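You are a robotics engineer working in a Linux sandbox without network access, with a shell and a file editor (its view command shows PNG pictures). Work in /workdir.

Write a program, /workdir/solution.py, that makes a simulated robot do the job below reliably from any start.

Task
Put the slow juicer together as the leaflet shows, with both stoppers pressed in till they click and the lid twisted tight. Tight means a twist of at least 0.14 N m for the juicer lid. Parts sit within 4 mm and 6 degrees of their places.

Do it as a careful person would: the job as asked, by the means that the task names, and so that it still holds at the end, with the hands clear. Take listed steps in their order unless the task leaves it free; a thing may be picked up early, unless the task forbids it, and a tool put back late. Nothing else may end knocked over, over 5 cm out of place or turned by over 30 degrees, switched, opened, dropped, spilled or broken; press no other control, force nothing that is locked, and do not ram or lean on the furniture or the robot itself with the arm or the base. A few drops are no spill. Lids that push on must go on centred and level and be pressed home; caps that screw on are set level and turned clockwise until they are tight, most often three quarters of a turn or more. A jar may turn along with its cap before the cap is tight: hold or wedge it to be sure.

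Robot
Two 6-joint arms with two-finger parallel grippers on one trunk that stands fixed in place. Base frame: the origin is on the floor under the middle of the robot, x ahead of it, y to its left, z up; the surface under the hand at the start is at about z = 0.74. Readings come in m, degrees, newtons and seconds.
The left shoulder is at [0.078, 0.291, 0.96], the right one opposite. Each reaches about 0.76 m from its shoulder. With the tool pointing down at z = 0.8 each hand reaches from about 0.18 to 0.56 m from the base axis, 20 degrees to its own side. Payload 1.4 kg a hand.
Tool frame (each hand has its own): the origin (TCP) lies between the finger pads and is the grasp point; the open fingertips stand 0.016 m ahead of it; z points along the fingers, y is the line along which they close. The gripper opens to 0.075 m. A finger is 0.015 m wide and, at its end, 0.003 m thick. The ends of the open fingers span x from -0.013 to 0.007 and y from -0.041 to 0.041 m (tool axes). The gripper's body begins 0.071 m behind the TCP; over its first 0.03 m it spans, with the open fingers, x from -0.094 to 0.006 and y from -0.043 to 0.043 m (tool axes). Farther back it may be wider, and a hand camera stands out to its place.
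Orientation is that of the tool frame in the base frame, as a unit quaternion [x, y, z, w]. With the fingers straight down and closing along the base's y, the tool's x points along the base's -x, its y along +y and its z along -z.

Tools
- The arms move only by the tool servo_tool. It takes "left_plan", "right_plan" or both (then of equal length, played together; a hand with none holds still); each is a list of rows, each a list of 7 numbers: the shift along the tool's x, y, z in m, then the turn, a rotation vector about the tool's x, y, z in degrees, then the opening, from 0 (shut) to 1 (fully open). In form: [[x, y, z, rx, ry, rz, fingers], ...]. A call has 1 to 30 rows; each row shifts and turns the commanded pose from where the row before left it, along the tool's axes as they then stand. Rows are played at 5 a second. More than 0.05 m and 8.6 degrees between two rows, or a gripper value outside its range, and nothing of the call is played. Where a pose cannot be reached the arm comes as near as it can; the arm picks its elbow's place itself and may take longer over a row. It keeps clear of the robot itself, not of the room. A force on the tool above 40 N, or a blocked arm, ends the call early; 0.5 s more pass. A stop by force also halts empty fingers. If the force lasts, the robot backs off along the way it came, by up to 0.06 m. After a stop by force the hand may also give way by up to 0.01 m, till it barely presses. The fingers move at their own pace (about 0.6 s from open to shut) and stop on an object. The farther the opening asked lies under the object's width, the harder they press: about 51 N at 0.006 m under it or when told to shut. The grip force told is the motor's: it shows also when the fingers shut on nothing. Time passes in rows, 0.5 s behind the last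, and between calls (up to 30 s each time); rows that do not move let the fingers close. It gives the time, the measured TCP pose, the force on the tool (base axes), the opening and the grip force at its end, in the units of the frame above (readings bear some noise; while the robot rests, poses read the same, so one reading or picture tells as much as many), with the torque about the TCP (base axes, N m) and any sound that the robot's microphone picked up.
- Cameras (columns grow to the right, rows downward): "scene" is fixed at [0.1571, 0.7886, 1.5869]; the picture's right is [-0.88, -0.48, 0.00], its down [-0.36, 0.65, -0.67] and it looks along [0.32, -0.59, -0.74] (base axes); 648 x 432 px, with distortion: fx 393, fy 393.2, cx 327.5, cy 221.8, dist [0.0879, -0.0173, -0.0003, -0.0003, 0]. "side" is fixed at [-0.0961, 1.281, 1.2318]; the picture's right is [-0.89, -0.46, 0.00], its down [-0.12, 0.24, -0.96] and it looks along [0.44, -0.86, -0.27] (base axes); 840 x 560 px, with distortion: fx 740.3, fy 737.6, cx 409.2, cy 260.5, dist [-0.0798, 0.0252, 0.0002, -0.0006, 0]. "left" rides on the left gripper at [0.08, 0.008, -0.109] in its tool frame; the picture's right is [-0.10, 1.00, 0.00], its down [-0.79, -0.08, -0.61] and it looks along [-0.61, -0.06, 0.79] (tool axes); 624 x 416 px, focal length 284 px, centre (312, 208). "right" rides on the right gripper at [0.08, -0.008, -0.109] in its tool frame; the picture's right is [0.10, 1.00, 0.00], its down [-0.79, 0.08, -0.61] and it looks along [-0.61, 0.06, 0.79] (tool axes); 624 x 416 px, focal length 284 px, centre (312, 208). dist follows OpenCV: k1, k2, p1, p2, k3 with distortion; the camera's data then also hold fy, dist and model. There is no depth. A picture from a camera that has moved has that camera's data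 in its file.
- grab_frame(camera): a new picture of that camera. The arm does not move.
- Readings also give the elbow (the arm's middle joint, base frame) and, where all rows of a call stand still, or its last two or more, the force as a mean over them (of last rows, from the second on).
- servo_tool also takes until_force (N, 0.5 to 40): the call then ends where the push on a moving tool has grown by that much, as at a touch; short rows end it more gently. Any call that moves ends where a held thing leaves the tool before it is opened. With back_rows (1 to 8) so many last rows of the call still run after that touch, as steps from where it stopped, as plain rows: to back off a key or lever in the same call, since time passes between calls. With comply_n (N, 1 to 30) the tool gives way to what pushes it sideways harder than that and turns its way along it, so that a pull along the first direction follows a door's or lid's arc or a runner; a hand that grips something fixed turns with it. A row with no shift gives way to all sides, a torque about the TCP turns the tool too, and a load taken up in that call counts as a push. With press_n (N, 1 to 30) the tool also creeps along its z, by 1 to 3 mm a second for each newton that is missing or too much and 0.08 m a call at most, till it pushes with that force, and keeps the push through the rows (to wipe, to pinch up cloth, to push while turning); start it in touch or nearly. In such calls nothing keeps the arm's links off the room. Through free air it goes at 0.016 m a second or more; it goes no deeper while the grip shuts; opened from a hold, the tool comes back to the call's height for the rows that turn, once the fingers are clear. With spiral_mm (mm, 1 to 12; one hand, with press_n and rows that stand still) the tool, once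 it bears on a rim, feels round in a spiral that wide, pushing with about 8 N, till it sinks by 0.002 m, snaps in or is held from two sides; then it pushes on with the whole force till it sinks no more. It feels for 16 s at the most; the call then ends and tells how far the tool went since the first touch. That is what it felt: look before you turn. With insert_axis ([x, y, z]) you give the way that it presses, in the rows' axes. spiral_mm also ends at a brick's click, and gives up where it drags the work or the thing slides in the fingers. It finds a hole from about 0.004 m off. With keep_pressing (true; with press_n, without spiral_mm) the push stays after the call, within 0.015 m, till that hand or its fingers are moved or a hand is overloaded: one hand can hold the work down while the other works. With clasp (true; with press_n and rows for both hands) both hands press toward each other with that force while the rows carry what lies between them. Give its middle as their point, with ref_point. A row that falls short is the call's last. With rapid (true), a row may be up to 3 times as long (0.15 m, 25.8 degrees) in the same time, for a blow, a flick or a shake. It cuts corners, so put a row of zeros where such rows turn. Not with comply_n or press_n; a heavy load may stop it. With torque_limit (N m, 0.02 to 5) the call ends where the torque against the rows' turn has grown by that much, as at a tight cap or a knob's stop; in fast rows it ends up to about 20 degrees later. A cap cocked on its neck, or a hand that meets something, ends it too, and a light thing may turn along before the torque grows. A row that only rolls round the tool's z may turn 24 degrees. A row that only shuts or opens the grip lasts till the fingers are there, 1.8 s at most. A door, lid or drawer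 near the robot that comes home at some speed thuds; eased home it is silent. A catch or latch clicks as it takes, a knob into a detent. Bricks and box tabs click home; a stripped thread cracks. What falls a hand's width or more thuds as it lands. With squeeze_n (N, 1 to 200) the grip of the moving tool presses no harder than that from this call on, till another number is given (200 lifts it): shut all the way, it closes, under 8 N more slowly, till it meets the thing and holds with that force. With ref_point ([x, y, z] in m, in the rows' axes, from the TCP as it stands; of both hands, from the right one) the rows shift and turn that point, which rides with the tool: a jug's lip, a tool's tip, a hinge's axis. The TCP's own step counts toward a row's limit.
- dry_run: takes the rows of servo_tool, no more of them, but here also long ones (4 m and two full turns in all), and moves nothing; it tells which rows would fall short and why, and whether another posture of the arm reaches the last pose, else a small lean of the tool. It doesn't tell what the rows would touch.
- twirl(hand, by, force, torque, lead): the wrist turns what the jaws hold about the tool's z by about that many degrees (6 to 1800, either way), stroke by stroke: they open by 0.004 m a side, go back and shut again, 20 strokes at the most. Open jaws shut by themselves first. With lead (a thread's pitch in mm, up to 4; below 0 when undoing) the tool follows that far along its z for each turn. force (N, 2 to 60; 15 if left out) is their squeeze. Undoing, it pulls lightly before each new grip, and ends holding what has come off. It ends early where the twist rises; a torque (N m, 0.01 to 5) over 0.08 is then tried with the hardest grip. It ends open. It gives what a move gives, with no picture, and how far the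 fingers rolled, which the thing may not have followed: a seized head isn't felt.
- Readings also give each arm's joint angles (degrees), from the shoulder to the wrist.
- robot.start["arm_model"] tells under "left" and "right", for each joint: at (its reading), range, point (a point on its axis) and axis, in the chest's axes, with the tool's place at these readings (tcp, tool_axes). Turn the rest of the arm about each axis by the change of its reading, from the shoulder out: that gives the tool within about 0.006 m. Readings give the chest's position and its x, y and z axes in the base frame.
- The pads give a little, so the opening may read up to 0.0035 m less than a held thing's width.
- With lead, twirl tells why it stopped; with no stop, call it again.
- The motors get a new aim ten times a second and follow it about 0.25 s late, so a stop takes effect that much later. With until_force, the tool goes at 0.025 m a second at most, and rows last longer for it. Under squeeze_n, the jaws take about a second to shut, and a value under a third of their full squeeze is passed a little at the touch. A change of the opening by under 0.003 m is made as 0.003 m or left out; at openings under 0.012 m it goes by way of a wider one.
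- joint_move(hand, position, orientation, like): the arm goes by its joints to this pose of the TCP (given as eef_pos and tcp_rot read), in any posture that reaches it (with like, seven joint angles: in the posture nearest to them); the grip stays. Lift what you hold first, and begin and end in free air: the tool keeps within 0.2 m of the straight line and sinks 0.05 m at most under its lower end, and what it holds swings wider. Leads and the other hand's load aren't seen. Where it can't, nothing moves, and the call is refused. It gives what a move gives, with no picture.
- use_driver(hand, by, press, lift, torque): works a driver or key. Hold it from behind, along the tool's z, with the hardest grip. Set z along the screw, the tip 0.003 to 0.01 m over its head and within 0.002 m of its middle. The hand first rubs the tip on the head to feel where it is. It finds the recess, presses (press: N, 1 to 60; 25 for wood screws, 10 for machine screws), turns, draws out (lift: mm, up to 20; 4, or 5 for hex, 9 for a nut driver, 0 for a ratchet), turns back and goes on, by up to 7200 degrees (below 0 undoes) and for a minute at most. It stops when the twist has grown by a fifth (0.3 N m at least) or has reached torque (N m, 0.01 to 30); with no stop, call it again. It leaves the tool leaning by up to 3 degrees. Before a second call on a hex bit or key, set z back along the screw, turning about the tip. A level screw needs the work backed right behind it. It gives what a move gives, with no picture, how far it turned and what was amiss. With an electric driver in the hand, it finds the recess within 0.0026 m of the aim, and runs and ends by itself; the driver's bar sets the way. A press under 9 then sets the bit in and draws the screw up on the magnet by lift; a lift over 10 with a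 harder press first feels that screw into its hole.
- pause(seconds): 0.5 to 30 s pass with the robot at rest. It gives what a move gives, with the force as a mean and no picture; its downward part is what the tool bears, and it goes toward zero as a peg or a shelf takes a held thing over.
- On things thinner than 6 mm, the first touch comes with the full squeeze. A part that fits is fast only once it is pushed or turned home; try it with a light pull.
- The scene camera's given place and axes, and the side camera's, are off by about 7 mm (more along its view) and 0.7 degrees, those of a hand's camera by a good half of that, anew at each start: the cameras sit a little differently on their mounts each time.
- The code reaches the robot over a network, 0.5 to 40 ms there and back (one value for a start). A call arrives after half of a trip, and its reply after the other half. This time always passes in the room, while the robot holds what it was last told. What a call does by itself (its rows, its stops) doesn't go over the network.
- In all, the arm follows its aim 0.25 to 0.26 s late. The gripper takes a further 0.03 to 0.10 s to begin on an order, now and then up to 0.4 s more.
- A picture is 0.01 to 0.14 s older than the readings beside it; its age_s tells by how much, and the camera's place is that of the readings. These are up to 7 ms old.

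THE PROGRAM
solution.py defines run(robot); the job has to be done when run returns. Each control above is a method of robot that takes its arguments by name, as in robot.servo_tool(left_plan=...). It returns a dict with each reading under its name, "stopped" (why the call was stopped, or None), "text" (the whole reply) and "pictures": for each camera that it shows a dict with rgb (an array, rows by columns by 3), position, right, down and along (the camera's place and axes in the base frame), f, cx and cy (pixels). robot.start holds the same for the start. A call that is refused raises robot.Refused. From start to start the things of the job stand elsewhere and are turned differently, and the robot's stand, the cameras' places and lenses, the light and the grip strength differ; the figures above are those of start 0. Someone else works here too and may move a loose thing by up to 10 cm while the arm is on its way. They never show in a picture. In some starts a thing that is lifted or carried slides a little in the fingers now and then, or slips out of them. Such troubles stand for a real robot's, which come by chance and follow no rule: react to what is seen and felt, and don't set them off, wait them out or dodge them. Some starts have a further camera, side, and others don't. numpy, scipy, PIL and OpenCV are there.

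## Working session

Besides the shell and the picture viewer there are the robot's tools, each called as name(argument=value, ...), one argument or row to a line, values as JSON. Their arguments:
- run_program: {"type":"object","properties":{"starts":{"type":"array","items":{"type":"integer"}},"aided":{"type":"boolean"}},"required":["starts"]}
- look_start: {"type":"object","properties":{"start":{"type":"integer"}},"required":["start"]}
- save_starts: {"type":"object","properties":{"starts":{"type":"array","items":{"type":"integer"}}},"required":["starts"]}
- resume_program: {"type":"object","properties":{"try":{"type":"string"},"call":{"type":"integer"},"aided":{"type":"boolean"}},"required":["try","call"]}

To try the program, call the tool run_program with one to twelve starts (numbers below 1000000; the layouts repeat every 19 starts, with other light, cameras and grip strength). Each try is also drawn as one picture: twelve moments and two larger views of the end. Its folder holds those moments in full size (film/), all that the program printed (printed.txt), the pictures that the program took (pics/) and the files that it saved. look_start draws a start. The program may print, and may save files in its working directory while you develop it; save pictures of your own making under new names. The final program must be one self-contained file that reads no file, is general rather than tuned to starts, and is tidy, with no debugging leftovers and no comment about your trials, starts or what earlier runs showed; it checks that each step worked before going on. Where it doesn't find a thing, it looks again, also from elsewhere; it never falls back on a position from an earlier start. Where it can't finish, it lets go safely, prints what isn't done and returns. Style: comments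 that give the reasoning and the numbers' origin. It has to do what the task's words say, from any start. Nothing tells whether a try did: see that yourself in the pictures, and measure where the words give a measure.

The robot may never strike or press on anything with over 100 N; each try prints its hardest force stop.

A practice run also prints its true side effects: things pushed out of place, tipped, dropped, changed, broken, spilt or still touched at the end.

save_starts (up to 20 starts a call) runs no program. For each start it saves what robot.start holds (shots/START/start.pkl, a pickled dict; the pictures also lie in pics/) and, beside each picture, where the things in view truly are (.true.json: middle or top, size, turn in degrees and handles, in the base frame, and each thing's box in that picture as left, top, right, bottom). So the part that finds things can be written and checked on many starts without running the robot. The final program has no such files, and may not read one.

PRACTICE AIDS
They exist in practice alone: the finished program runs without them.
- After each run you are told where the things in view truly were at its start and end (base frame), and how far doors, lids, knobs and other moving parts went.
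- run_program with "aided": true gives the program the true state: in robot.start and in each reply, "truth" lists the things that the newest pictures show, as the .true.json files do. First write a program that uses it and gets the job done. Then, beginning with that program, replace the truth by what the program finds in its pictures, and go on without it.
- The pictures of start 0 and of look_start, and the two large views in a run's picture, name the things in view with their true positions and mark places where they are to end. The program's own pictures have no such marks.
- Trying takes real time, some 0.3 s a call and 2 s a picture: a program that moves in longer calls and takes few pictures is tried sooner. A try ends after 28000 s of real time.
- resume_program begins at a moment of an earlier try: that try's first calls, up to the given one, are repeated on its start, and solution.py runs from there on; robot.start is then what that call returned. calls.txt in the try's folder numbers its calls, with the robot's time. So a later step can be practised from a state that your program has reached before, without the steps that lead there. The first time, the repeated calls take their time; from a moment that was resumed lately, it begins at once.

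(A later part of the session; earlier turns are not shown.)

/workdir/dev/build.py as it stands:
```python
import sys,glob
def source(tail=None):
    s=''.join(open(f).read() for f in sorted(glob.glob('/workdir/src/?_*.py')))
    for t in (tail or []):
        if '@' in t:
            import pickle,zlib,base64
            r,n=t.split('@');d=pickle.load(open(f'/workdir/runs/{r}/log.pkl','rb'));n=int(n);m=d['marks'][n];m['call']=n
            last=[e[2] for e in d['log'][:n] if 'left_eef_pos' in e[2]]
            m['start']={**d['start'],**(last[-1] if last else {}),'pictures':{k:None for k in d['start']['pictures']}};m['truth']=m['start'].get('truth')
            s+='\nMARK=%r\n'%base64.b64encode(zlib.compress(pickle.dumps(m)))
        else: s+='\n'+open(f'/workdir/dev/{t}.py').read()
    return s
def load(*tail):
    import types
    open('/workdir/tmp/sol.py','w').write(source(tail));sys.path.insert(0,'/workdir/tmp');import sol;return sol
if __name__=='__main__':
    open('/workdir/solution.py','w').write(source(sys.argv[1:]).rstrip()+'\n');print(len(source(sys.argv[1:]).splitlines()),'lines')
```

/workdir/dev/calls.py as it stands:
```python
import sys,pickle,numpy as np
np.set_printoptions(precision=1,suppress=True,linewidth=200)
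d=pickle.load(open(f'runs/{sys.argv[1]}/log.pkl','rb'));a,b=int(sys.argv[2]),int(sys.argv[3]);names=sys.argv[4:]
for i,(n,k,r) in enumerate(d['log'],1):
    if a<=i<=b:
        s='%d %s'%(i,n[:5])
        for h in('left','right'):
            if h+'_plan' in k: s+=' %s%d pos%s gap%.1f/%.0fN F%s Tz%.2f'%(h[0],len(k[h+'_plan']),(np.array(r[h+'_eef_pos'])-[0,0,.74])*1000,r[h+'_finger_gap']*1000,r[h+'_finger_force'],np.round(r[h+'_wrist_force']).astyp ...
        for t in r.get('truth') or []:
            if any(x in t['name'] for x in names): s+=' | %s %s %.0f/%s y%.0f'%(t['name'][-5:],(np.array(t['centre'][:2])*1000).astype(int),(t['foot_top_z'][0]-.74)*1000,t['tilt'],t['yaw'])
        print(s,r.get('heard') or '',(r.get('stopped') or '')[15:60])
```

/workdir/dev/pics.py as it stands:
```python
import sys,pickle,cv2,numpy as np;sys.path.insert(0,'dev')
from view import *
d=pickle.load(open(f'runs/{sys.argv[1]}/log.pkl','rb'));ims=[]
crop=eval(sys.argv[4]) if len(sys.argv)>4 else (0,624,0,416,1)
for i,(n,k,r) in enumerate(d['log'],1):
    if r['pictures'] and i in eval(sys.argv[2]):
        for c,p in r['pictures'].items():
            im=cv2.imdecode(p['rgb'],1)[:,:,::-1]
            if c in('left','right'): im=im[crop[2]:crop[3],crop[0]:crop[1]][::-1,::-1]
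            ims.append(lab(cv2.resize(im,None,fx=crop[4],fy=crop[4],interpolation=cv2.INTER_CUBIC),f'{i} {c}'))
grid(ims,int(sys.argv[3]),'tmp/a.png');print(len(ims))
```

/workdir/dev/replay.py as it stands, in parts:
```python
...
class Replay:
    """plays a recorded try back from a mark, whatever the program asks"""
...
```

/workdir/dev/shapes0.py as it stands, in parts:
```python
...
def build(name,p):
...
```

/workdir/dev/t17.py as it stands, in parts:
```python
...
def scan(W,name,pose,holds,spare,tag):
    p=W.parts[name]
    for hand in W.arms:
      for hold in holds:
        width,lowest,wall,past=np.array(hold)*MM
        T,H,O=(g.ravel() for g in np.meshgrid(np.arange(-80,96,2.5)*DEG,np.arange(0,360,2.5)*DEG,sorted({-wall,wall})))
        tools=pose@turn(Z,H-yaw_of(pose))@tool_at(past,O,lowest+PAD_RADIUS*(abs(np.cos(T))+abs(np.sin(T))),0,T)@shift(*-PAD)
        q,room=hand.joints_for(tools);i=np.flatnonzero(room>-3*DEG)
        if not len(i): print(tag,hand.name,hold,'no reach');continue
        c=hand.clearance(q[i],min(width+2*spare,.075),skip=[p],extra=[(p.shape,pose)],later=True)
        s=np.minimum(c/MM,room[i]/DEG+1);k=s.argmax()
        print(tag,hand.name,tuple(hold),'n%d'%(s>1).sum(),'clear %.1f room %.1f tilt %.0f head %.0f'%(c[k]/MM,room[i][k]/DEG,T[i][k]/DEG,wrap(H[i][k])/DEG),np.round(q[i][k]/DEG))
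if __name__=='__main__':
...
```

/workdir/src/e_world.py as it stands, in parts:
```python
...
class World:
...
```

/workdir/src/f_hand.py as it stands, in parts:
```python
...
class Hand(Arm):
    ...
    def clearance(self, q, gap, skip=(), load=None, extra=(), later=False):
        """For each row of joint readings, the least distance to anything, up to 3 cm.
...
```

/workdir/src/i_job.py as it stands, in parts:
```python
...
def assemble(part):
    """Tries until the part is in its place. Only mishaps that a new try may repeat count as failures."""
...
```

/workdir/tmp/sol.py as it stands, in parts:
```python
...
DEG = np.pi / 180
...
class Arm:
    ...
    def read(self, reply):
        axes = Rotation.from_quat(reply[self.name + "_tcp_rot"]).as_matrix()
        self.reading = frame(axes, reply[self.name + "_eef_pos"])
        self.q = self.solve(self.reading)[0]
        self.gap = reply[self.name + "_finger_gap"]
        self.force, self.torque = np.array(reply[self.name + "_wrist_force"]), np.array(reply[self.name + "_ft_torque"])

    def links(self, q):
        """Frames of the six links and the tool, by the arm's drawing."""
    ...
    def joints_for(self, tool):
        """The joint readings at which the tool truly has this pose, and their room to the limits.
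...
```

run_program(
  starts=[41,42,46,49,38,44],
  aided=true,
)

```text
start 41: the program ran to its end; ended at 806 s after 548 calls; force stops 0; side effects: none; picture: runs/028_start41/film.png
truly, at the start (base frame, m): juicer base middle [0.591, 0.053, 0.818], turned 81.0 degrees; juice cup middle [0.537, -0.389, 0.783], turned 9.0 degrees; pulp cup middle [0.364, 0.409, 0.783], turned 143.0 degrees; cup sieve middle [0.365, 0.072, 0.752], turned 155.0 degrees; juicer bowl middle [0.635, 0.39, 0.769], turned 83.0 degrees; shaft seal middle [0.396, 0.172, 0.744], turned 93.0 degrees; wiper cage middle [0.472, 0.267, 0.773], turned 1.0 degrees; juicing screen middle [0.488, 0.419, 0.779], turned -59.0 degrees; auger middle [0.411, -0.051, 0.784], turned -10.0 degrees; hopper middle [0.674, -0.428, 0.762], turned 18.0 degrees; pusher middle [0.482, -0.238, 0.788], turned -87.0 degrees; spout stopper middle [0.457, 0.132, 0.75], turned 123.0 degrees; spout stopper middle [0.37, -0.132, 0.75], turned 34.0 degrees; juicer lid middle [0.655, -0.26, 0.792], turned 88.0 degrees
truly, at the end (base frame, m): juicer base middle [0.591, 0.053, 0.818], turned 81.0 degrees; juice cup middle [0.608, 0.149, 0.795], turned 40.0 degrees; pulp cup middle [0.575, -0.044, 0.795], turned 103.0 degrees; cup sieve middle [0.608, 0.149, 0.836], turned 146.0 degrees; juicer bowl middle [0.591, 0.053, 0.894], turned 80.0 degrees; wiper cage middle [0.592, 0.052, 0.902], turned -102.0 degrees; juicing screen middle [0.592, 0.053, 0.908], turned -103.0 degrees; auger middle [0.592, 0.053, 0.922], turned 13.0 degrees; hopper middle [0.592, 0.053, 1.027], turned 65.0 degrees; pusher middle [0.591, 0.052, 1.019], turned -68.0 degrees; spout stopper middle [0.605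, 0.132, 0.896], turned 123.0 degrees; spout stopper middle [0.577, -0.026, 0.896], turned 35.0 degrees; juicer lid middle [0.591, 0.053, 0.967], turned -73.0 degrees
pulcup juicup? juicup sie bow sea cag scr aug pulsto juisto [401 the right hand can't reach that far] [401 the right hand can't reach that far] x <sought 468 lid off[> lid hop pus
all seated | calls 548 real 1090 cpu 122

start 42: the program ran to its end; ended at 712 s after 501 calls; force stops 0; side effects: none; picture: runs/028_start42/film.png
truly, at the start (base frame, m): juicer base middle [0.497, 0.002, 0.818], turned -98.0 degrees; juice cup middle [0.268, -0.164, 0.783], turned -89.0 degrees; pulp cup middle [0.318, 0.107, 0.783], turned 165.0 degrees; cup sieve middle [0.341, -0.293, 0.752], turned -97.0 degrees; juicer bowl middle [0.554, 0.313, 0.769], turned -12.0 degrees; shaft seal middle [0.315, -0.086, 0.744], turned 168.0 degrees; wiper cage middle [0.353, 0.253, 0.773], turned -81.0 degrees; juicing screen middle [0.342, 0.417, 0.779], turned 113.0 degrees; auger middle [0.495, -0.375, 0.784], turned -95.0 degrees; hopper middle [0.27, -0.387, 0.762], turned -87.0 degrees; pusher middle [0.289, -0.016, 0.788], turned 177.0 degrees; spout stopper middle [0.371, -0.071, 0.75], turned 48.0 degrees; spout stopper middle [0.367, -0.119, 0.75], turned -19.0 degrees; juicer lid middle [0.512, -0.252, 0.792], turned 100.0 degrees
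truly, at the end (base frame, m): juicer base middle [0.497, 0.002, 0.818], turned -98.0 degrees; juice cup middle [0.484, -0.094, 0.795], turned -57.0 degrees; cup sieve middle [0.482, -0.095, 0.836], turned -60.0 degrees; juicer bowl middle [0.497, 0.002, 0.894], turned -99.0 degrees; wiper cage middle [0.497, 0.002, 0.902], turned -99.0 degrees; juicing screen middle [0.496, 0.002, 0.908], turned 84.0 degrees; auger middle [0.496, 0.002, 0.921], turned -92.0 degrees; hopper middle [0.497, 0.003, 1.027], turned 13.0 degrees; pusher middle [0.498, 0.002, 1.019], turned -161.0 degrees; spout stopper middle [0.485, -0.077, 0.896], turned 49.0 degrees; spout stopper middle [0.509, 0.082, 0.896], turned 32.0 degrees; juicer lid middle [0.497, 0.002, 0.967], turned -49.0 degrees
pulcup juicup sie bow sea cag [218 a part has slipped out of the fingers] <sought 259 screen at[311.> scr aug pulsto juisto lid hop pus
all seated | calls 501 real 968 cpu 99

start 46: the program ran to its end; ended at 710 s after 512 calls; force stops 0; side effects: none; picture: runs/028_start46/film.png
truly, at the start (base frame, m): juicer base middle [0.456, 0.019, 0.818], turned -65.0 degrees; juice cup middle [0.344, -0.51, 0.783], turned 75.0 degrees; pulp cup middle [0.259, 0.089, 0.783], turned -17.0 degrees; cup sieve middle [0.255, -0.06, 0.752], turned -23.0 degrees; juicer bowl middle [0.59, 0.328, 0.769], turned -89.0 degrees; shaft seal middle [0.216, 0.021, 0.744], turned 12.0 degrees; wiper cage middle [0.252, 0.265, 0.773], turned 131.0 degrees; juicing screen middle [0.421, 0.32, 0.779], turned 70.0 degrees; auger middle [0.394, -0.393, 0.784], turned -71.0 degrees; hopper middle [0.521, -0.418, 0.762], turned -48.0 degrees; pusher middle [0.249, -0.227, 0.788], turned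 -7.0 degrees; spout stopper middle [0.184, -0.056, 0.75], turned -20.0 degrees; spout stopper middle [0.225, -0.409, 0.75], turned -111.0 degrees; juicer lid middle [0.414, -0.248, 0.792], turned 77.0 degrees
truly, at the end (base frame, m): juicer base middle [0.456, 0.019, 0.818], turned -65.0 degrees; juice cup middle [0.499, -0.069, 0.795], turned -180.0 degrees; pulp cup middle [0.414, 0.107, 0.795], turned -21.0 degrees; cup sieve middle [0.5, -0.071, 0.836], turned 12.0 degrees; juicer bowl middle [0.456, 0.019, 0.894], turned -66.0 degrees; shaft seal middle [0.456, 0.019, 0.873], turned -1.0 degrees; wiper cage middle [0.457, 0.019, 0.902], turned 114.0 degrees; juicing screen middle [0.457, 0.02, 0.908], turned 33.0 degrees; auger middle [0.457, 0.02, 0.921], turned -7.0 degrees; hopper middle [0.457, 0.02, 1.027], turned 0.0 degrees; pusher middle [0.457, 0.019, 1.019], turned 39.0 degrees; spout stopper middle [0.489, -0.054, 0.896], turned 25.0 degrees; spout stopper middle [0.423, 0.092, 0.896], turned 83.0 degrees; juicer lid middle [0.456, 0.019, 0.967], turned -78.0 degrees
pulcup juicup sie bow sea? sea cag scr aug pulsto juisto? juisto lid hop pus
all seated | calls 512 real 985 cpu 95

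start 49: the program ran to its end; ended at 589 s after 438 calls; force stops 0; side effects: none; picture: runs/028_start49/film.png
truly, at the start (base frame, m): juicer base middle [0.501, 0.04, 0.818], turned -89.0 degrees; juice cup middle [0.355, -0.394, 0.783], turned -177.0 degrees; pulp cup middle [0.367, 0.052, 0.783], turned -112.0 degrees; cup sieve middle [0.373, -0.115, 0.752], turned 153.0 degrees; juicer bowl middle [0.577, 0.321, 0.769], turned -111.0 degrees; shaft seal middle [0.282, 0.148, 0.744], turned 118.0 degrees; wiper cage middle [0.342, 0.299, 0.773], turned -119.0 degrees; juicing screen middle [0.376, 0.461, 0.779], turned -4.0 degrees; auger middle [0.301, -0.22, 0.784], turned 60.0 degrees; hopper middle [0.564, -0.391, 0.762], turned 162.0 degrees; pusher middle [0.275, -0.052, 0.788], turned -124.0 degrees; spout stopper middle [0.388, -0.201, 0.75], turned -2.0 degrees; spout stopper middle [0.271, -0.118, 0.75], turned -99.0 degrees; juicer lid middle [0.541, -0.208, 0.792], turned 24.0 degrees
truly, at the end (base frame, m): juicer base middle [0.501, 0.04, 0.818], turned -89.0 degrees; juice cup middle [0.503, -0.056, 0.795], turned -105.0 degrees; pulp cup middle [0.5, 0.138, 0.795], turned -121.0 degrees; cup sieve middle [0.504, -0.057, 0.836], turned 164.0 degrees; juicer bowl middle [0.501, 0.041, 0.894], turned -90.0 degrees; shaft seal middle [0.501, 0.04, 0.873], turned 141.0 degrees; wiper cage middle [0.502, 0.041, 0.902], turned -89.0 degrees; juicing screen middle [0.502, 0.041, 0.908], turned -61.0 degrees; auger middle [0.502, 0.04, 0.921], turned 93.0 degrees; hopper middle [0.501, 0.042, 1.027], turned -154.0 degrees; pusher middle [0.501, 0.042, 1.019], turned -82.0 degrees; spout stopper middle [0.501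, -0.039, 0.896], turned -11.0 degrees; spout stopper middle [0.501, 0.121, 0.896], turned -39.0 degrees; juicer lid middle [0.501, 0.041, 0.967], turned -134.0 degrees
pulcup juicup sie bow sea cag scr aug pulsto juisto lid hop pus
all seated | calls 438 real 881 cpu 75

start 38: the program ran to its end; ended at 642 s after 471 calls; force stops 0; side effects: none; picture: runs/028_start38/film.png
truly, at the start (base frame, m): juicer base middle [0.589, 0.145, 0.818], turned -80.0 degrees; juice cup middle [0.389, -0.37, 0.783], turned 37.0 degrees; pulp cup middle [0.348, 0.374, 0.783], turned 19.0 degrees; cup sieve middle [0.416, 0.01, 0.752], turned -77.0 degrees; juicer bowl middle [0.642, 0.453, 0.769], turned -129.0 degrees; shaft seal middle [0.369, -0.072, 0.744], turned -175.0 degrees; wiper cage middle [0.454, 0.376, 0.773], turned -88.0 degrees; juicing screen middle [0.441, 0.55, 0.779], turned 132.0 degrees; auger middle [0.385, 0.232, 0.784], turned -171.0 degrees; hopper middle [0.531, -0.33, 0.762], turned -109.0 degrees; pusher middle [0.494, -0.144, 0.788], turned 0.0 degrees; spout stopper middle [0.431, 0.075, 0.75], turned -13.0 degrees; spout stopper middle [0.328, 0.063, 0.75], turned -126.0 degrees; juicer lid middle [0.62, -0.164, 0.792], turned -167.0 degrees
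truly, at the end (base frame, m): juicer base middle [0.589, 0.145, 0.818], turned -80.0 degrees; juice cup middle [0.605, 0.048, 0.795], turned 87.0 degrees; pulp cup middle [0.572, 0.241, 0.795], turned -47.0 degrees; cup sieve middle [0.605, 0.048, 0.836], turned -78.0 degrees; juicer bowl middle [0.589, 0.146, 0.894], turned -81.0 degrees; shaft seal middle [0.589, 0.145, 0.873], turned -136.0 degrees; wiper cage middle [0.589, 0.146, 0.902], turned -84.0 degrees; juicing screen middle [0.589, 0.146, 0.908], turned 56.0 degrees; auger middle [0.588, 0.145, 0.921], turned 165.0 degrees; hopper middle [0.589, 0.146, 1.027], turned -26.0 degrees; pusher middle [0.589, 0.145, 1.019], turned 20.0 degrees; spout stopper middle [0.577, 0.225, 0.896], turned 15.0 degrees; spout stopper middle [0.601, 0.067, 0.896], turned -158.0 degrees; juicer lid middle [0.589, 0.146, 0.967], turned 31.0 degrees
[40 the pulp cup isn't where it was] pulcup juicup sie bow sea cag scr aug pulsto juisto lid hop? hop pus
OFF cage[-1.   0.2  0. ] t0 y-4 | calls 471 real 943 cpu 84

start 44: the program ran to its end; ended at 671 s after 481 calls; force stops 0; side effects: none; picture: runs/028_start44/film.png
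truly, at the start (base frame, m): juicer base middle [0.576, 0.033, 0.818], turned -91.0 degrees; juice cup middle [0.443, -0.534, 0.783], turned -170.0 degrees; pulp cup middle [0.36, 0.111, 0.783], turned -91.0 degrees; cup sieve middle [0.315, -0.059, 0.752], turned -167.0 degrees; juicer bowl middle [0.642, 0.364, 0.769], turned 32.0 degrees; shaft seal middle [0.324, 0.234, 0.744], turned 161.0 degrees; wiper cage middle [0.421, 0.222, 0.773], turned -91.0 degrees; juicing screen middle [0.385, 0.356, 0.779], turned -26.0 degrees; auger middle [0.43, -0.047, 0.784], turned -174.0 degrees; hopper middle [0.658, -0.494, 0.762], turned -163.0 degrees; pusher middle [0.348, -0.333, 0.788], turned -80.0 degrees; spout stopper middle [0.394, 0.045, 0.75], turned 42.0 degrees; spout stopper middle [0.407, -0.367, 0.75], turned -1.0 degrees; juicer lid middle [0.563, -0.188, 0.792], turned -93.0 degrees
truly, at the end (base frame, m): juicer base middle [0.576, 0.033, 0.818], turned -91.0 degrees; juice cup middle [0.574, -0.064, 0.795], turned -92.0 degrees; pulp cup middle [0.579, 0.13, 0.795], turned -112.0 degrees; cup sieve middle [0.575, -0.064, 0.836], turned -169.0 degrees; juicer bowl middle [0.576, 0.033, 0.894], turned -91.0 degrees; shaft seal middle [0.576, 0.033, 0.873], turned 170.0 degrees; wiper cage middle [0.576, 0.033, 0.902], turned -92.0 degrees; juicing screen middle [0.577, 0.033, 0.908], turned -75.0 degrees; auger middle [0.576, 0.033, 0.921], turned 154.0 degrees; hopper middle [0.575, 0.033, 1.027], turned -119.0 degrees; pusher middle [0.576, 0.033, 1.019], turned -42.0 degrees; spout stopper middle [0.574, -0.047, 0.896], turned 31.0 degrees; spout stopper middle [0.577, 0.113, 0.896], turned 97.0 degrees; juicer lid middle [0.576, 0.033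, 0.967], turned 96.0 degrees
pulcup juicup sie bow sea cag scr aug pulsto? pulsto juisto lid hop pus
all seated | calls 481 real 968 cpu 84
```

```bash
cd /workdir; awk '/== .* lid/{p=1} /== .* hopper/{p=0} p' runs/028_start41/trace.txt | cut -c1-140; python3 dev/calls.py 028_start41 396 440 lid | grep -v grab | cut -c1-130; echo; awk '/== .* screen/{p=1} /== .* auger/{p=0} p' runs/028_start42/trace.txt | cut -c1-140 | head -12; python3 dev/calls.py 028_start42 214 262 screen | grep -v grab | cut -c1-150 | head -12
```

```text
== 344 lid right tilt70 cost4.5 
    look 347 q0.62 n81 j0 L1  at[ 645. -261.   -0.] err[-2 -1 -1] foot0 tilt0 gap60.6
    look 349 q0.50 n205 j1 L1  at[ 645. -261.   -0.] err[-2  0 -1] foot0 tilt0 gap60.6
    look 352 q0.38 n378 j1 L1  at[ 645. -261.   -0.] err[-2  0 -1] foot0 tilt0 gap60.6
    held 356 q0.50 n360 j1 L1  at[ 642. -261.   33.] err[-1 -1 -1] foot31 tilt1 gap41.2
    held 358 q0.52 n371 j0 L1  off[-3.4 -0.8 61.9] lean1 err[0 0 0] foot236 tilt1 gap41.2
    held 361 q0.47 n288 j0 L1  off[-2.2 -0.4 24.2] lean1 err[ 0  0 -1] foot198 tilt1 gap41.2
    held 368 q0.42 n171 j1 L1  off[ 0.8 -0.5  4.1] lean0 err[ 1  1 -1] foot179 tilt1 gap41.2
  descend 368 True aside [0. 0.] F [-5. -3. -1.]
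  !! 401 tighten_lid NoWay the right hand can't reach that far
  !! 401 bring NoWay the right hand can't reach that far
    held 405 q0.25 n260 j-1 L7  off[14.   0.7  8.6] lean2 err[12  1  7] foot176 tilt0 gap52.6
  descend 405 False aside [0 0] F [3. 1. 1.]
  sought 468 lid  off[ 0.6 -0.2  0.5] lean0 err[ 0  1 -1] foot176 tilt0 lean0
  relocated 468 lid  off[ 0.6 -0.2  0.5] lean0 err[ 0  1 -1] foot176 tilt0
== 468 lid left tilt67 cost5.2 
    look 470 q0.70 n84 j2 L1  off[ 0.6 -0.4  0.5] lean0 err[ 0  1 -1] foot176 tilt0 gap52.2
    look 472 q0.59 n117 j2 L1  off[ 0.6 -0.5  0.5] lean0 err[ 0  1 -1] foot176 tilt0 gap52.2
    look 475 q0.50 n186 j2 L1  off[ 0.7 -0.7  0.5] lean0 err[ 0  1 -1] foot176 tilt0 gap52.2
  finished 484 True  off[-0. -0. -0.] lean0 err[-1  0 -1] foot175 tilt1 F [-5. -2.  1.] T [ 1.1 -1.4  8.1]
  moved 487 lid True
396 servo r4 pos[572.9  63.9 276.5] gap41.6/29N F[-6 -4  0] Tz0.03 | r lid [593  54] 175/1 y-27  
397 servo r4 pos[573.2  66.1 275.4] gap41.6/29N F[2 5 2] Tz0.02 | r lid [593  54] 175/1 y-35  
398 servo r3 pos[572.4  66.1 275.1] gap41.6/30N F[-2 -3  0] Tz-0.03 | r lid [593  53] 175/1 y-35  
399 servo r1 pos[572.5  66.4 277.1] gap52.6/0N F[-2 -3 -1] Tz0.01 | r lid [592  52] 176/0 y-35  
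400 servo r23 pos[592.   54.9 287.6] gap52.6/0N F[-5 -1 -1] Tz-0.02 | r lid [592  52] 176/0 y-34  
402 servo r3 pos[591.8  55.4 281.1] gap52.6/0N F[5 2 1] Tz-0.02 | r lid [592  52] 176/0 y-34  
403 servo r18 pos[591.5  53.3 281.4] gap52.6/0N F[3 1 1] Tz0.03 | r lid [592  52] 176/0 y-34  
406 servo r1 pos[591.9  53.5 284.6] gap62.7/0N F[-3 -2 -1] Tz0.00 | r lid [592  52] 176/0 y-34  
407 servo r7 pos[ 571.6 -115.4  318.6] gap62.7/0N F[4 1 0] Tz-0.02 | r lid [592  52] 176/0 y-34  
409 servo r4 pos[ 571.7 -115.7  321.5] gap62.7/0N F[-6  0 -2] Tz-0.01 | r lid [592  52] 176/0 y-34  
411 servo r4 pos[ 571.7 -115.7  321.9] gap62.7/0N F[-3  1 -1] Tz0.01 | r lid [592  52] 176/0 y-34  
413 servo r4 pos[ 571.8 -115.8  322. ] gap62.7/0N F[ 0 -1  0] Tz0.00 | r lid [592  52] 176/0 y-34  
417 servo r18 pos[ 224.9 -512.7  288. ] gap62.7/0N F[ 2 -2  2] Tz-0.01 | r lid [592  52] 176/0 y-34  
418 servo l17 pos[614.5 211.3 187. ] gap33.4/0N F[-4  0  0] Tz0.01 | r lid [592  52] 176/0 y-34  
420 servo l5 pos[622.5 241.9 168.1] gap33.4/0N F[3 0 0] Tz0.03 | r lid [592  52] 176/0 y-34  
422 servo l17 pos[227.6 505.6 279.7] gap4.9/0N F[1 1 2] Tz-0.04 | r lid [592  52] 176/0 y-34  
425 servo l12 pos[229.3 176.1 269.5] gap4.9/0N F[ 1 -1  1] Tz0.00 | r lid [592  52] 176/0 y-34  
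427 servo l9 pos[288.5 116.1 259.6] gap4.9/0N F[-2  1  0] Tz0.00 | r lid [592  52] 176/0 y-34  
429 servo l9 pos[259.  339.3 269.4] gap4.9/0N F[2 0 1] Tz-0.02 | r lid [592  52] 176/0 y-34  
431 servo l15 pos[310.8 358.7 258.9] gap4.9/0N F[-2  2  0] Tz0.02 | r lid [592  52] 176/0 y-34  
433 servo l9 pos[249.6 472.8 269.7] gap4.9/0N F[0 1 0] Tz-0.01 | r lid [592  52] 176/0 y-34  
435 servo l8 pos[409.8 399.2 271.4] gap4.9/0N F[-2 -1 -1] Tz-0.03 | r lid [592  52] 176/0 y-34  
437 servo l9 pos[470.1 247.4 291.9] gap4.9/0N F[-3  1 -1] Tz-0.02 | r lid [592  52] 176/0 y-34  
439 servo l7 pos[471.4  97.1 313.1] gap4.9/0N F[-2  1 -1] Tz-0.01 | r lid [592  52] 176/0 y-34  

== 208 screen left tilt35 cost4.5 
    look 210 q0.79 n201 j2 L1  at[342. 418.  -0.] err[ 1  2 -1] foot0 tilt0 gap21.9
    look 212 q0.77 n242 j1 L1  at[342. 418.  -0.] err[ 1  2 -1] foot0 tilt0 gap21.9
    look 215 q0.75 n260 j1 L1  at[342. 418.  -0.] err[ 1  2 -1] foot0 tilt0 gap21.9
   [218] stopped in row 5 (left hand): the held thing left the tool; the commanded pose is now the  
  !! 218 bring Dropped a part has slipped out of the fingers
  sought 259 screen  at[311. 456.  -0.] err[ 2  3 -1] foot0 tilt0 lean0
  relocated 259 screen  at[311. 456.  -0.] err[ 2  3 -1] foot0 tilt0
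== 259 screen left tilt40 cost3.8 
    look 261 q0.70 n184 j1 L1  at[311. 456.  -0.] err[ 1  3 -1] foot0 tilt0 gap21.6
    look 263 q0.60 n215 j1 L1  at[310. 456.  -0.] err[ 1  3 -1] foot0 tilt0 gap21.6
    look 266 q0.59 n271 j1 L1  at[310. 456.  -0.] err[ 1  3 -1] foot0 tilt0 gap21.6
214 servo l3 pos[315.7 448.   80.8] gap21.9/0N F[0 0 1] Tz0.04 | creen [342 417] 0/0 y113  
216 servo l3 pos[315.6 447.9  80.8] gap21.9/0N F[0 0 0] Tz0.01 | creen [342 417] 0/0 y113  
217 servo l1 pos[316.6 448.   80.8] gap2.7/32N F[0 0 1] Tz-0.03 | creen [341 416] 0/0 y111  
218 servo l5 pos[316.9 448.2 119.4] gap0.8/0N F[ 0  0 -1] Tz0.00 | creen [311 453] 0/1 y129  5 (left hand): the held thing left the tool; 
219 servo l1 pos[316.9 448.2 119.3] gap10.8/0N F[0 0 0] Tz0.02 | creen [310 454] 0/0 y140  
220 servo l4 pos[310.3 445.3 144.4] gap10.8/0N F[ 0  0 -2] Tz-0.02 | creen [310 454] 0/0 y140  
223 servo l8 pos[221.3 493.7 279.4] gap5.7/0N F[ 0 -2 -1] Tz0.05 | creen [310 454] 0/0 y140  
226 servo l12 pos[220.1 181.9 270.3] gap5.7/0N F[ 1 -1  0] Tz-0.05 | creen [310 454] 0/0 y140  
228 servo l9 pos[278.5 123.6 260. ] gap5.7/0N F[-1  1 -1] Tz-0.02 | creen [310 454] 0/0 y140  
230 servo l9 pos[250.2 339.6 269.5] gap5.7/0N F[0 0 0] Tz0.04 | creen [310 454] 0/0 y140  
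232 servo l15 pos[300.3 359.6 259.4] gap5.7/0N F[-2  0 -1] Tz-0.02 | creen [310 454] 0/0 y140  
234 servo l9 pos[240.8 466.3 268.9] gap5.7/0N F[1 1 1] Tz0.03 | creen [310 454] 0/0 y140  
```

```bash
cd /workdir; python3 - <<'E'
import pickle,glob,numpy as np
for f in sorted(glob.glob('runs/02[78]*/log.pkl')):
    d=pickle.load(open(f,'rb'));L=d['log'];last=None;out=[]
    for i,(n,k,r) in enumerate(L,1):
        T={t['name']:t for t in r.get('truth') or []}
        if 'wiper cage' in T and 'juicer base' in T and 'juicer bowl' in T and abs(T['wiper cage']['foot_top_z'][0]-.869)<.002:
            b=T['juicer base']['yaw'];y=((T['wiper cage']['yaw']-b+90)%180-90,(T['juicer bowl']['yaw']-b+90)%180-90)
            if y!=last: out.append('%d:%d/%d'%(i,*y))
            last=y
    print(f[5:16],' '.join(out[:4]),'...',' '.join(out[-3:]))
E
```

```text
027_start38 202:-1/0 234:0/0 317:0/1 360:1/1 ... 422:-1/-1 425:-2/-2 438:-2/-1
027_start40 227:-1/0 229:0/0 259:-1/0 347:-1/-1 ... 463:-1/-1 465:-1/-2 469:-1/-1
027_start43 284:0/0 369:0/-1 371:-10/1 428:-11/0 ... 460:-12/-1 463:-12/0 511:-11/0
027_start52 202:0/1 291:0/0 292:-1/0 299:-1/-1 ... 407:-2/-1 410:-1/0 412:-2/-1
028_start38 210:-1/0 241:0/0 295:1/0 321:1/1 ... 380:-3/-1 381:-4/-2 434:-4/-1
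028_start41 228:0/0 365:1/0 366:0/0 367:-2/0 ... 392:-2/0 480:-2/-1 482:-3/-1
028_start42 203:1/1 347:0/1 348:1/1 369:1/2 ... 437:-1/0 439:-2/-1 441:-1/-1
028_start44 201:-1/-1 315:-1/0 317:0/0 341:-1/0 ... 414:-2/-1 466:-1/-1 468:-1/0
028_start46 229:1/1 383:2/1 385:1/1 412:1/0 ... 423:-1/-1 424:0/-1 442:-1/-1
028_start49 200:0/0 340:0/-1 344:0/0 346:1/0 ... 372:0/-1 373:-1/-1 376:0/-1
```

```bash
cd /workdir/dev; cat >> replay.py <<'E'
def replay_from(S,run,call):
    """the world at the mark before this call, wired to the recorded replies"""
    d=pickle.load(open(f'/workdir/runs/{run}/log.pkl','rb'));n=max(k for k in d['marks'] if k<call);m=d['marks'][n]
    R=Replay(d,n);R.Refused=KeyError;W=S.World(R);W.table=m['table'];W.state=m['state'];W.covariance=m['cov'];by={**W.parts,**{a.name:a for a in W.arms},None:None}
    for k,x in m['parts'].items(): vars(W.parts[k]).update(x,parent=by[x['parent']])
    last=[e[2] for e in d['log'][:n] if 'left_eef_pos' in e[2]][-1]
    for a in W.arms: x=m['arms'][a.name];vars(a).update(x,load=by[x['load']]);a.read(last)
    return W,R,next(W.parts[k] for k in S.STEPS if not W.parts[k].done)
E
cat > t24.py <<'E'
from replay import *
import build,time;S=build.load('aid');from sol import *
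W,R,p=replay_from(S,'028_start42',218)
_t=Hand.travel
def tr(s,g):
    try: _t(s,g)
    except NoWay as e:
        print(R.n,e,s.clearance(np.array([s.q,g]),s.opening)*1000,s.q/DEG,g/DEG);raise
    if R.n>222: sys.exit()
Hand.travel=tr
assemble(p)
E
OMP_NUM_THREADS=1 timeout 300 python3 t24.py 2>&1 | tail; cat > t25.py <<'E'
from replay import *
import build,time;S=build.load('aid');from sol import *
W,R,p=replay_from(S,'028_start41',400)
_a=Hand.aim_for
def af(s,tool,push=(0,0,0)):
    q,room=s.joints_for(tool)
    if R.n>=399: print(R.n,q/DEG,'room %.1f'%(room/DEG),s.links(q)[-1][:3,3]*1000,'now',s.q/DEG)
    if R.n>400: sys.exit()
    return _a(s,tool,push)
Hand.aim_for=af
assemble(p)
E
OMP_NUM_THREADS=1 timeout 300 python3 t25.py 2>&1 | tail -8; cd ..; python3 - <<'E'
import pickle
d=pickle.load(open('runs/028_start41/log.pkl','rb'));print(d['log'][399][2]['text'][:900])
E
python3 dev/calls.py 027_start43 364 376 cage | cut -c1-150;python3 dev/calls.py 028_start38 372 384 cage lid| cut -c1-170
```

```text
399 [ 26.6  38.8  69.9   1.   56.9 -17. ] room 40.0 [ 587.4   53.9 1030.5] now [ 46.5  53.5  41.2  29.7 142.9  30.8]
399 [ 25.5  41.1  65.6   4.9  51.6 -20.1] room 34.0 [ 588.4   53.7 1029.6] now [ 46.5  53.5  41.2  29.7 142.9  30.8]
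399 [ 24.5  44.   60.1   9.9  46.5 -23.7] room 27.1 [ 589.3   53.6 1028.6] now [ 46.5  53.5  41.2  29.7 142.9  30.8]
399 [ 23.7  47.6  52.9  16.4  41.7 -27.8] room 19.2 [ 590.3   53.5 1027.4] now [ 46.5  53.5  41.2  29.7 142.9  30.8]
399 [ 22.9  52.7  42.7  25.2  37.  -32.6] room 10.2 [ 591.2   53.5 1026.2] now [ 46.5  53.5  41.2  29.7 142.9  30.8]
399 [ 22.5  58.2  31.7  33.9  34.1 -36.5] room 3.4 [ 591.9   53.6 1025.3] now [ 46.5  53.5  41.2  29.7 142.9  30.8]
399 [ 22.3  62.2  23.6  39.4  32.9 -38.2] room 0.3 [ 592.1   53.6 1024.9] now [ 46.5  53.5  41.2  29.7 142.9  30.8]
401 [ 22.2  64.4  19.4  41.4  32.8 -38.3] room -3.1 [ 594.1   53.4 1024. ] now [ 22.5  60.7  26.3  37.3  33.3 -37.7]
time: 570.2
left_eef_pos: [0.2267, 0.5024, 1.018]
left_tcp_rot: [-0.245, 0.959, 0.044, 0.136]
left_wrist_force: [0.1, 1.2, 0.9]
left_ft_torque: [0.02, 0.01, 0.0]
left_finger_gap: 0.0334
left_finger_force: 0.1
left_joint angles: [-50.4, -7.1, 0.0, 101.9, 69.5, 84.8, -21.1]
left_elbow: [0.0522, 0.29, 1.2221]
right_eef_pos: [0.592, 0.0549, 1.0276]
right_tcp_rot: [0.582, -0.562, -0.362, -0.463]
right_wrist_force: [-5.0, -0.7, -1.0]
right_ft_torque: [0.0, -0.04, -0.02]
right_finger_gap: 0.0526
right_finger_force: 0.1
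right_joint angles: [22.5, 61.4, 0.0, 24.9, 38.1, 33.2, -37.7]
right_elbow: [0.293, -0.2041, 1.087]
right joints allow a turn about the tool's z of: [0.0, -80.0]
chest position: [0.0001, 0.0001, 0.9601]
chest axes: [[1.0, 0.0, 0.0], [0.0, 1.0, 0.0], [0.0, 0.0, 1.0]]
364 servo l3 pos[407.6 110.9 189.7] gap23.0/38N F[-2  1 -1] Tz0.02 |  cage [489 109] 129/0 y-179  
365 servo l3 pos[406.3 112.2 185.2] gap23.0/38N F[ 1 -1  0] Tz0.02 |  cage [489 109] 129/0 y-179  
366 grab_ |  cage [489 109] 129/0 y-179  
367 servo l3 pos[406.8 111.7 180.6] gap23.0/38N F[0 0 1] Tz0.02 |  cage [489 109] 129/0 y-179  
368 servo l3 pos[407.5 111.9 176.7] gap23.0/38N F[ 0 -1  0] Tz-0.01 |  cage [489 109] 129/0 y-179  
369 servo l3 pos[407.9 111.1 171.7] gap23.0/39N F[-2  1  0] Tz0.03 |  cage [489 109] 129/0 y-179  
370 grab_ |  cage [489 109] 129/0 y-179  
371 servo l5 pos[410.4 111.1 170.5] gap23.0/38N F[-3  0 11] Tz-0.03 |  cage [492 109] 129/0 y171  
372 servo l4 pos[410.5 111.2 169.7] gap23.0/38N F[-8  2 14] Tz0.00 |  cage [492 109] 129/0 y171  
373 servo l4 pos[410.6 112.1 168.8] gap23.0/38N F[-10  -1  16] Tz-0.05 |  cage [492 109] 129/0 y171 snap 
374 servo l3 pos[409.1 110.4 170.3] gap23.0/38N F[-1 -2  4] Tz0.03 |  cage [492 109] 129/0 y171  
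375 servo l1 pos[409.  110.1 170.6] gap32.9/0N F[ 0 -1  0] Tz0.01 |  cage [492 109] 129/0 y171  
376 servo l5 pos[400.  116.1 218.7] gap32.9/0N F[ 1  0 -1] Tz-0.03 |  cage [492 109] 129/0 y171  
372 servo l4 pos[579.5 142.7 269.1] gap41.8/30N F[ 3 -1  1] Tz0.07 |  cage [588 144] 129/0 y-84 | r lid [588 144] 177/0 y115  
373 servo l4 pos[578.8 144.  269.9] gap41.8/30N F[ 7 -2  2] Tz0.04 |  cage [587 145] 129/0 y-83 | r lid [588 145] 177/0 y108  
374 servo l4 pos[578.4 145.7 269.6] gap41.8/30N F[ 3 -1  2] Tz0.03 |  cage [587 145] 129/0 y-83 | r lid [587 145] 176/0 y100  
375 servo l4 pos[578.8 147.5 269.6] gap41.8/30N F[0 0 1] Tz0.03 |  cage [588 145] 129/0 y-83 | r lid [588 145] 176/0 y92  
376 servo l4 pos[578.3 149.  269.9] gap41.8/29N F[ 1 -1 -1] Tz0.06 |  cage [587 145] 129/0 y-83 | r lid [587 145] 176/0 y84  
377 servo l4 pos[578.4 150.6 269.6] gap41.8/29N F[-4  0  1] Tz0.03 |  cage [587 145] 129/0 y-83 | r lid [587 145] 176/0 y77  
378 servo l4 pos[579.5 151.5 269.4] gap41.8/30N F[-1  0  1] Tz0.03 |  cage [587 145] 129/0 y-83 | r lid [588 145] 176/0 y69  
379 servo l4 pos[579.3 153.2 269.9] gap41.8/30N F[4 1 3] Tz-0.06 |  cage [587 145] 129/0 y-83 | r lid [587 145] 176/0 y61  
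380 servo l4 pos[580.  154.6 269.2] gap41.8/30N F[-2 -2  0] Tz0.08 |  cage [587 145] 129/0 y-83 | r lid [587 145] 175/0 y53  
381 servo l4 pos[582.6 156.1 268.9] gap41.8/30N F[-4 -1  0] Tz0.20 |  cage [588 146] 129/0 y-84 | r lid [589 146] 175/0 y45  
382 servo l4 pos[583.7 156.7 269. ] gap41.8/29N F[-3 -1 -2] Tz0.18 |  cage [588 146] 129/0 y-84 | r lid [589 146] 175/0 y37  
383 servo l4 pos[585.8 157.6 268.3] gap41.9/31N F[-4 -3  0] Tz0.91 |  cage [588 146] 129/0 y-84 | r lid [589 146] 175/0 y31  
384 servo l3 pos[585.1 157.4 269. ] gap41.9/31N F[1 0 2] Tz0.01 |  cage [588 146] 129/0 y-84 | r lid [588 146] 175/0 y31  
```

```bash
cd /workdir; python3 dev/calls.py 027_start43 368 374 bowl screen stopper | cut -c1-220; grep '== .*stopper' runs/027_start43/trace.txt; python3 dev/pics.py 027_start43 "[366,370]" 2 "(112,512,60,416,1.5)"; cd dev; cat > t24.py <<'E'
from replay import *
import build,time;S=build.load('aid');from sol import *
W,R,p=replay_from(S,'028_start42',218)
_c=Hand.clearance
def cl(s,q,*a,**k):
    r=_c(s,q,*a,**k)
    if R.n>=220: print(R.n,s.name,len(q),np.sort(r)[-5:]*1000)
    if R.n>222: sys.exit()
    return r
Hand.clearance=cl
assemble(p)
E
OMP_NUM_THREADS=1 timeout 300 python3 t24.py 2>&1 | head
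```

```text
368 servo l3 pos[407.5 111.9 176.7] gap23.0/38N F[ 0 -1  0] Tz-0.01 |  bowl [490 109] 125/0 y1 | creen [490 109] 129/0 y121 | opper [314 161] 0/0 y-65 | opper [409 110] 152/1 y149  
369 servo l3 pos[407.9 111.1 171.7] gap23.0/39N F[-2  1  0] Tz0.03 |  bowl [490 109] 125/0 y0 | creen [490 109] 129/0 y121 | opper [314 161] 0/0 y-65 | opper [410 109] 147/1 y149  
370 grab_ |  bowl [490 109] 125/0 y0 | creen [490 109] 129/0 y121 | opper [314 161] 0/0 y-65 | opper [410 109] 147/1 y149  
371 servo l5 pos[410.4 111.1 170.5] gap23.0/38N F[-3  0 11] Tz-0.03 |  bowl [491 110] 125/0 y2 | creen [491 110] 129/0 y121 | opper [314 161] 0/0 y-65 | opper [411 108] 147/1 y149  
372 servo l4 pos[410.5 111.2 169.7] gap23.0/38N F[-8  2 14] Tz0.00 |  bowl [491 110] 125/0 y2 | creen [491 110] 129/0 y121 | opper [314 161] 0/0 y-65 | opper [411 108] 147/1 y149  
373 servo l4 pos[410.6 112.1 168.8] gap23.0/38N F[-10  -1  16] Tz-0.05 |  bowl [491 110] 125/0 y2 | creen [491 110] 129/0 y121 | opper [314 161] 0/0 y-65 | opper [411 108] 146/1 y148 snap 
374 servo l3 pos[409.1 110.4 170.3] gap23.0/38N F[-1 -2  4] Tz0.03 |  bowl [491 110] 125/0 y2 | creen [491 110] 129/0 y121 | opper [314 161] 0/0 y-65 | opper [411 108] 146/0 y148  
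== 350 pulp stopper left tilt25 cost1.0 
== 376 juice stopper left tilt30 cost1.4 
2
220 left 162 [15. 15. 15. 15. 15.]
220 right 46 [15. 15. 15. 15. 15.]
222 left 239 [15. 15. 15. 15. 15.]
222 right 73 [15. 15. 15. 15. 15.]
222 left 2 [15. 15.]
222 left 42 [15. 15. 15. 15. 15.]
225 left 2 [15. 15.]
```

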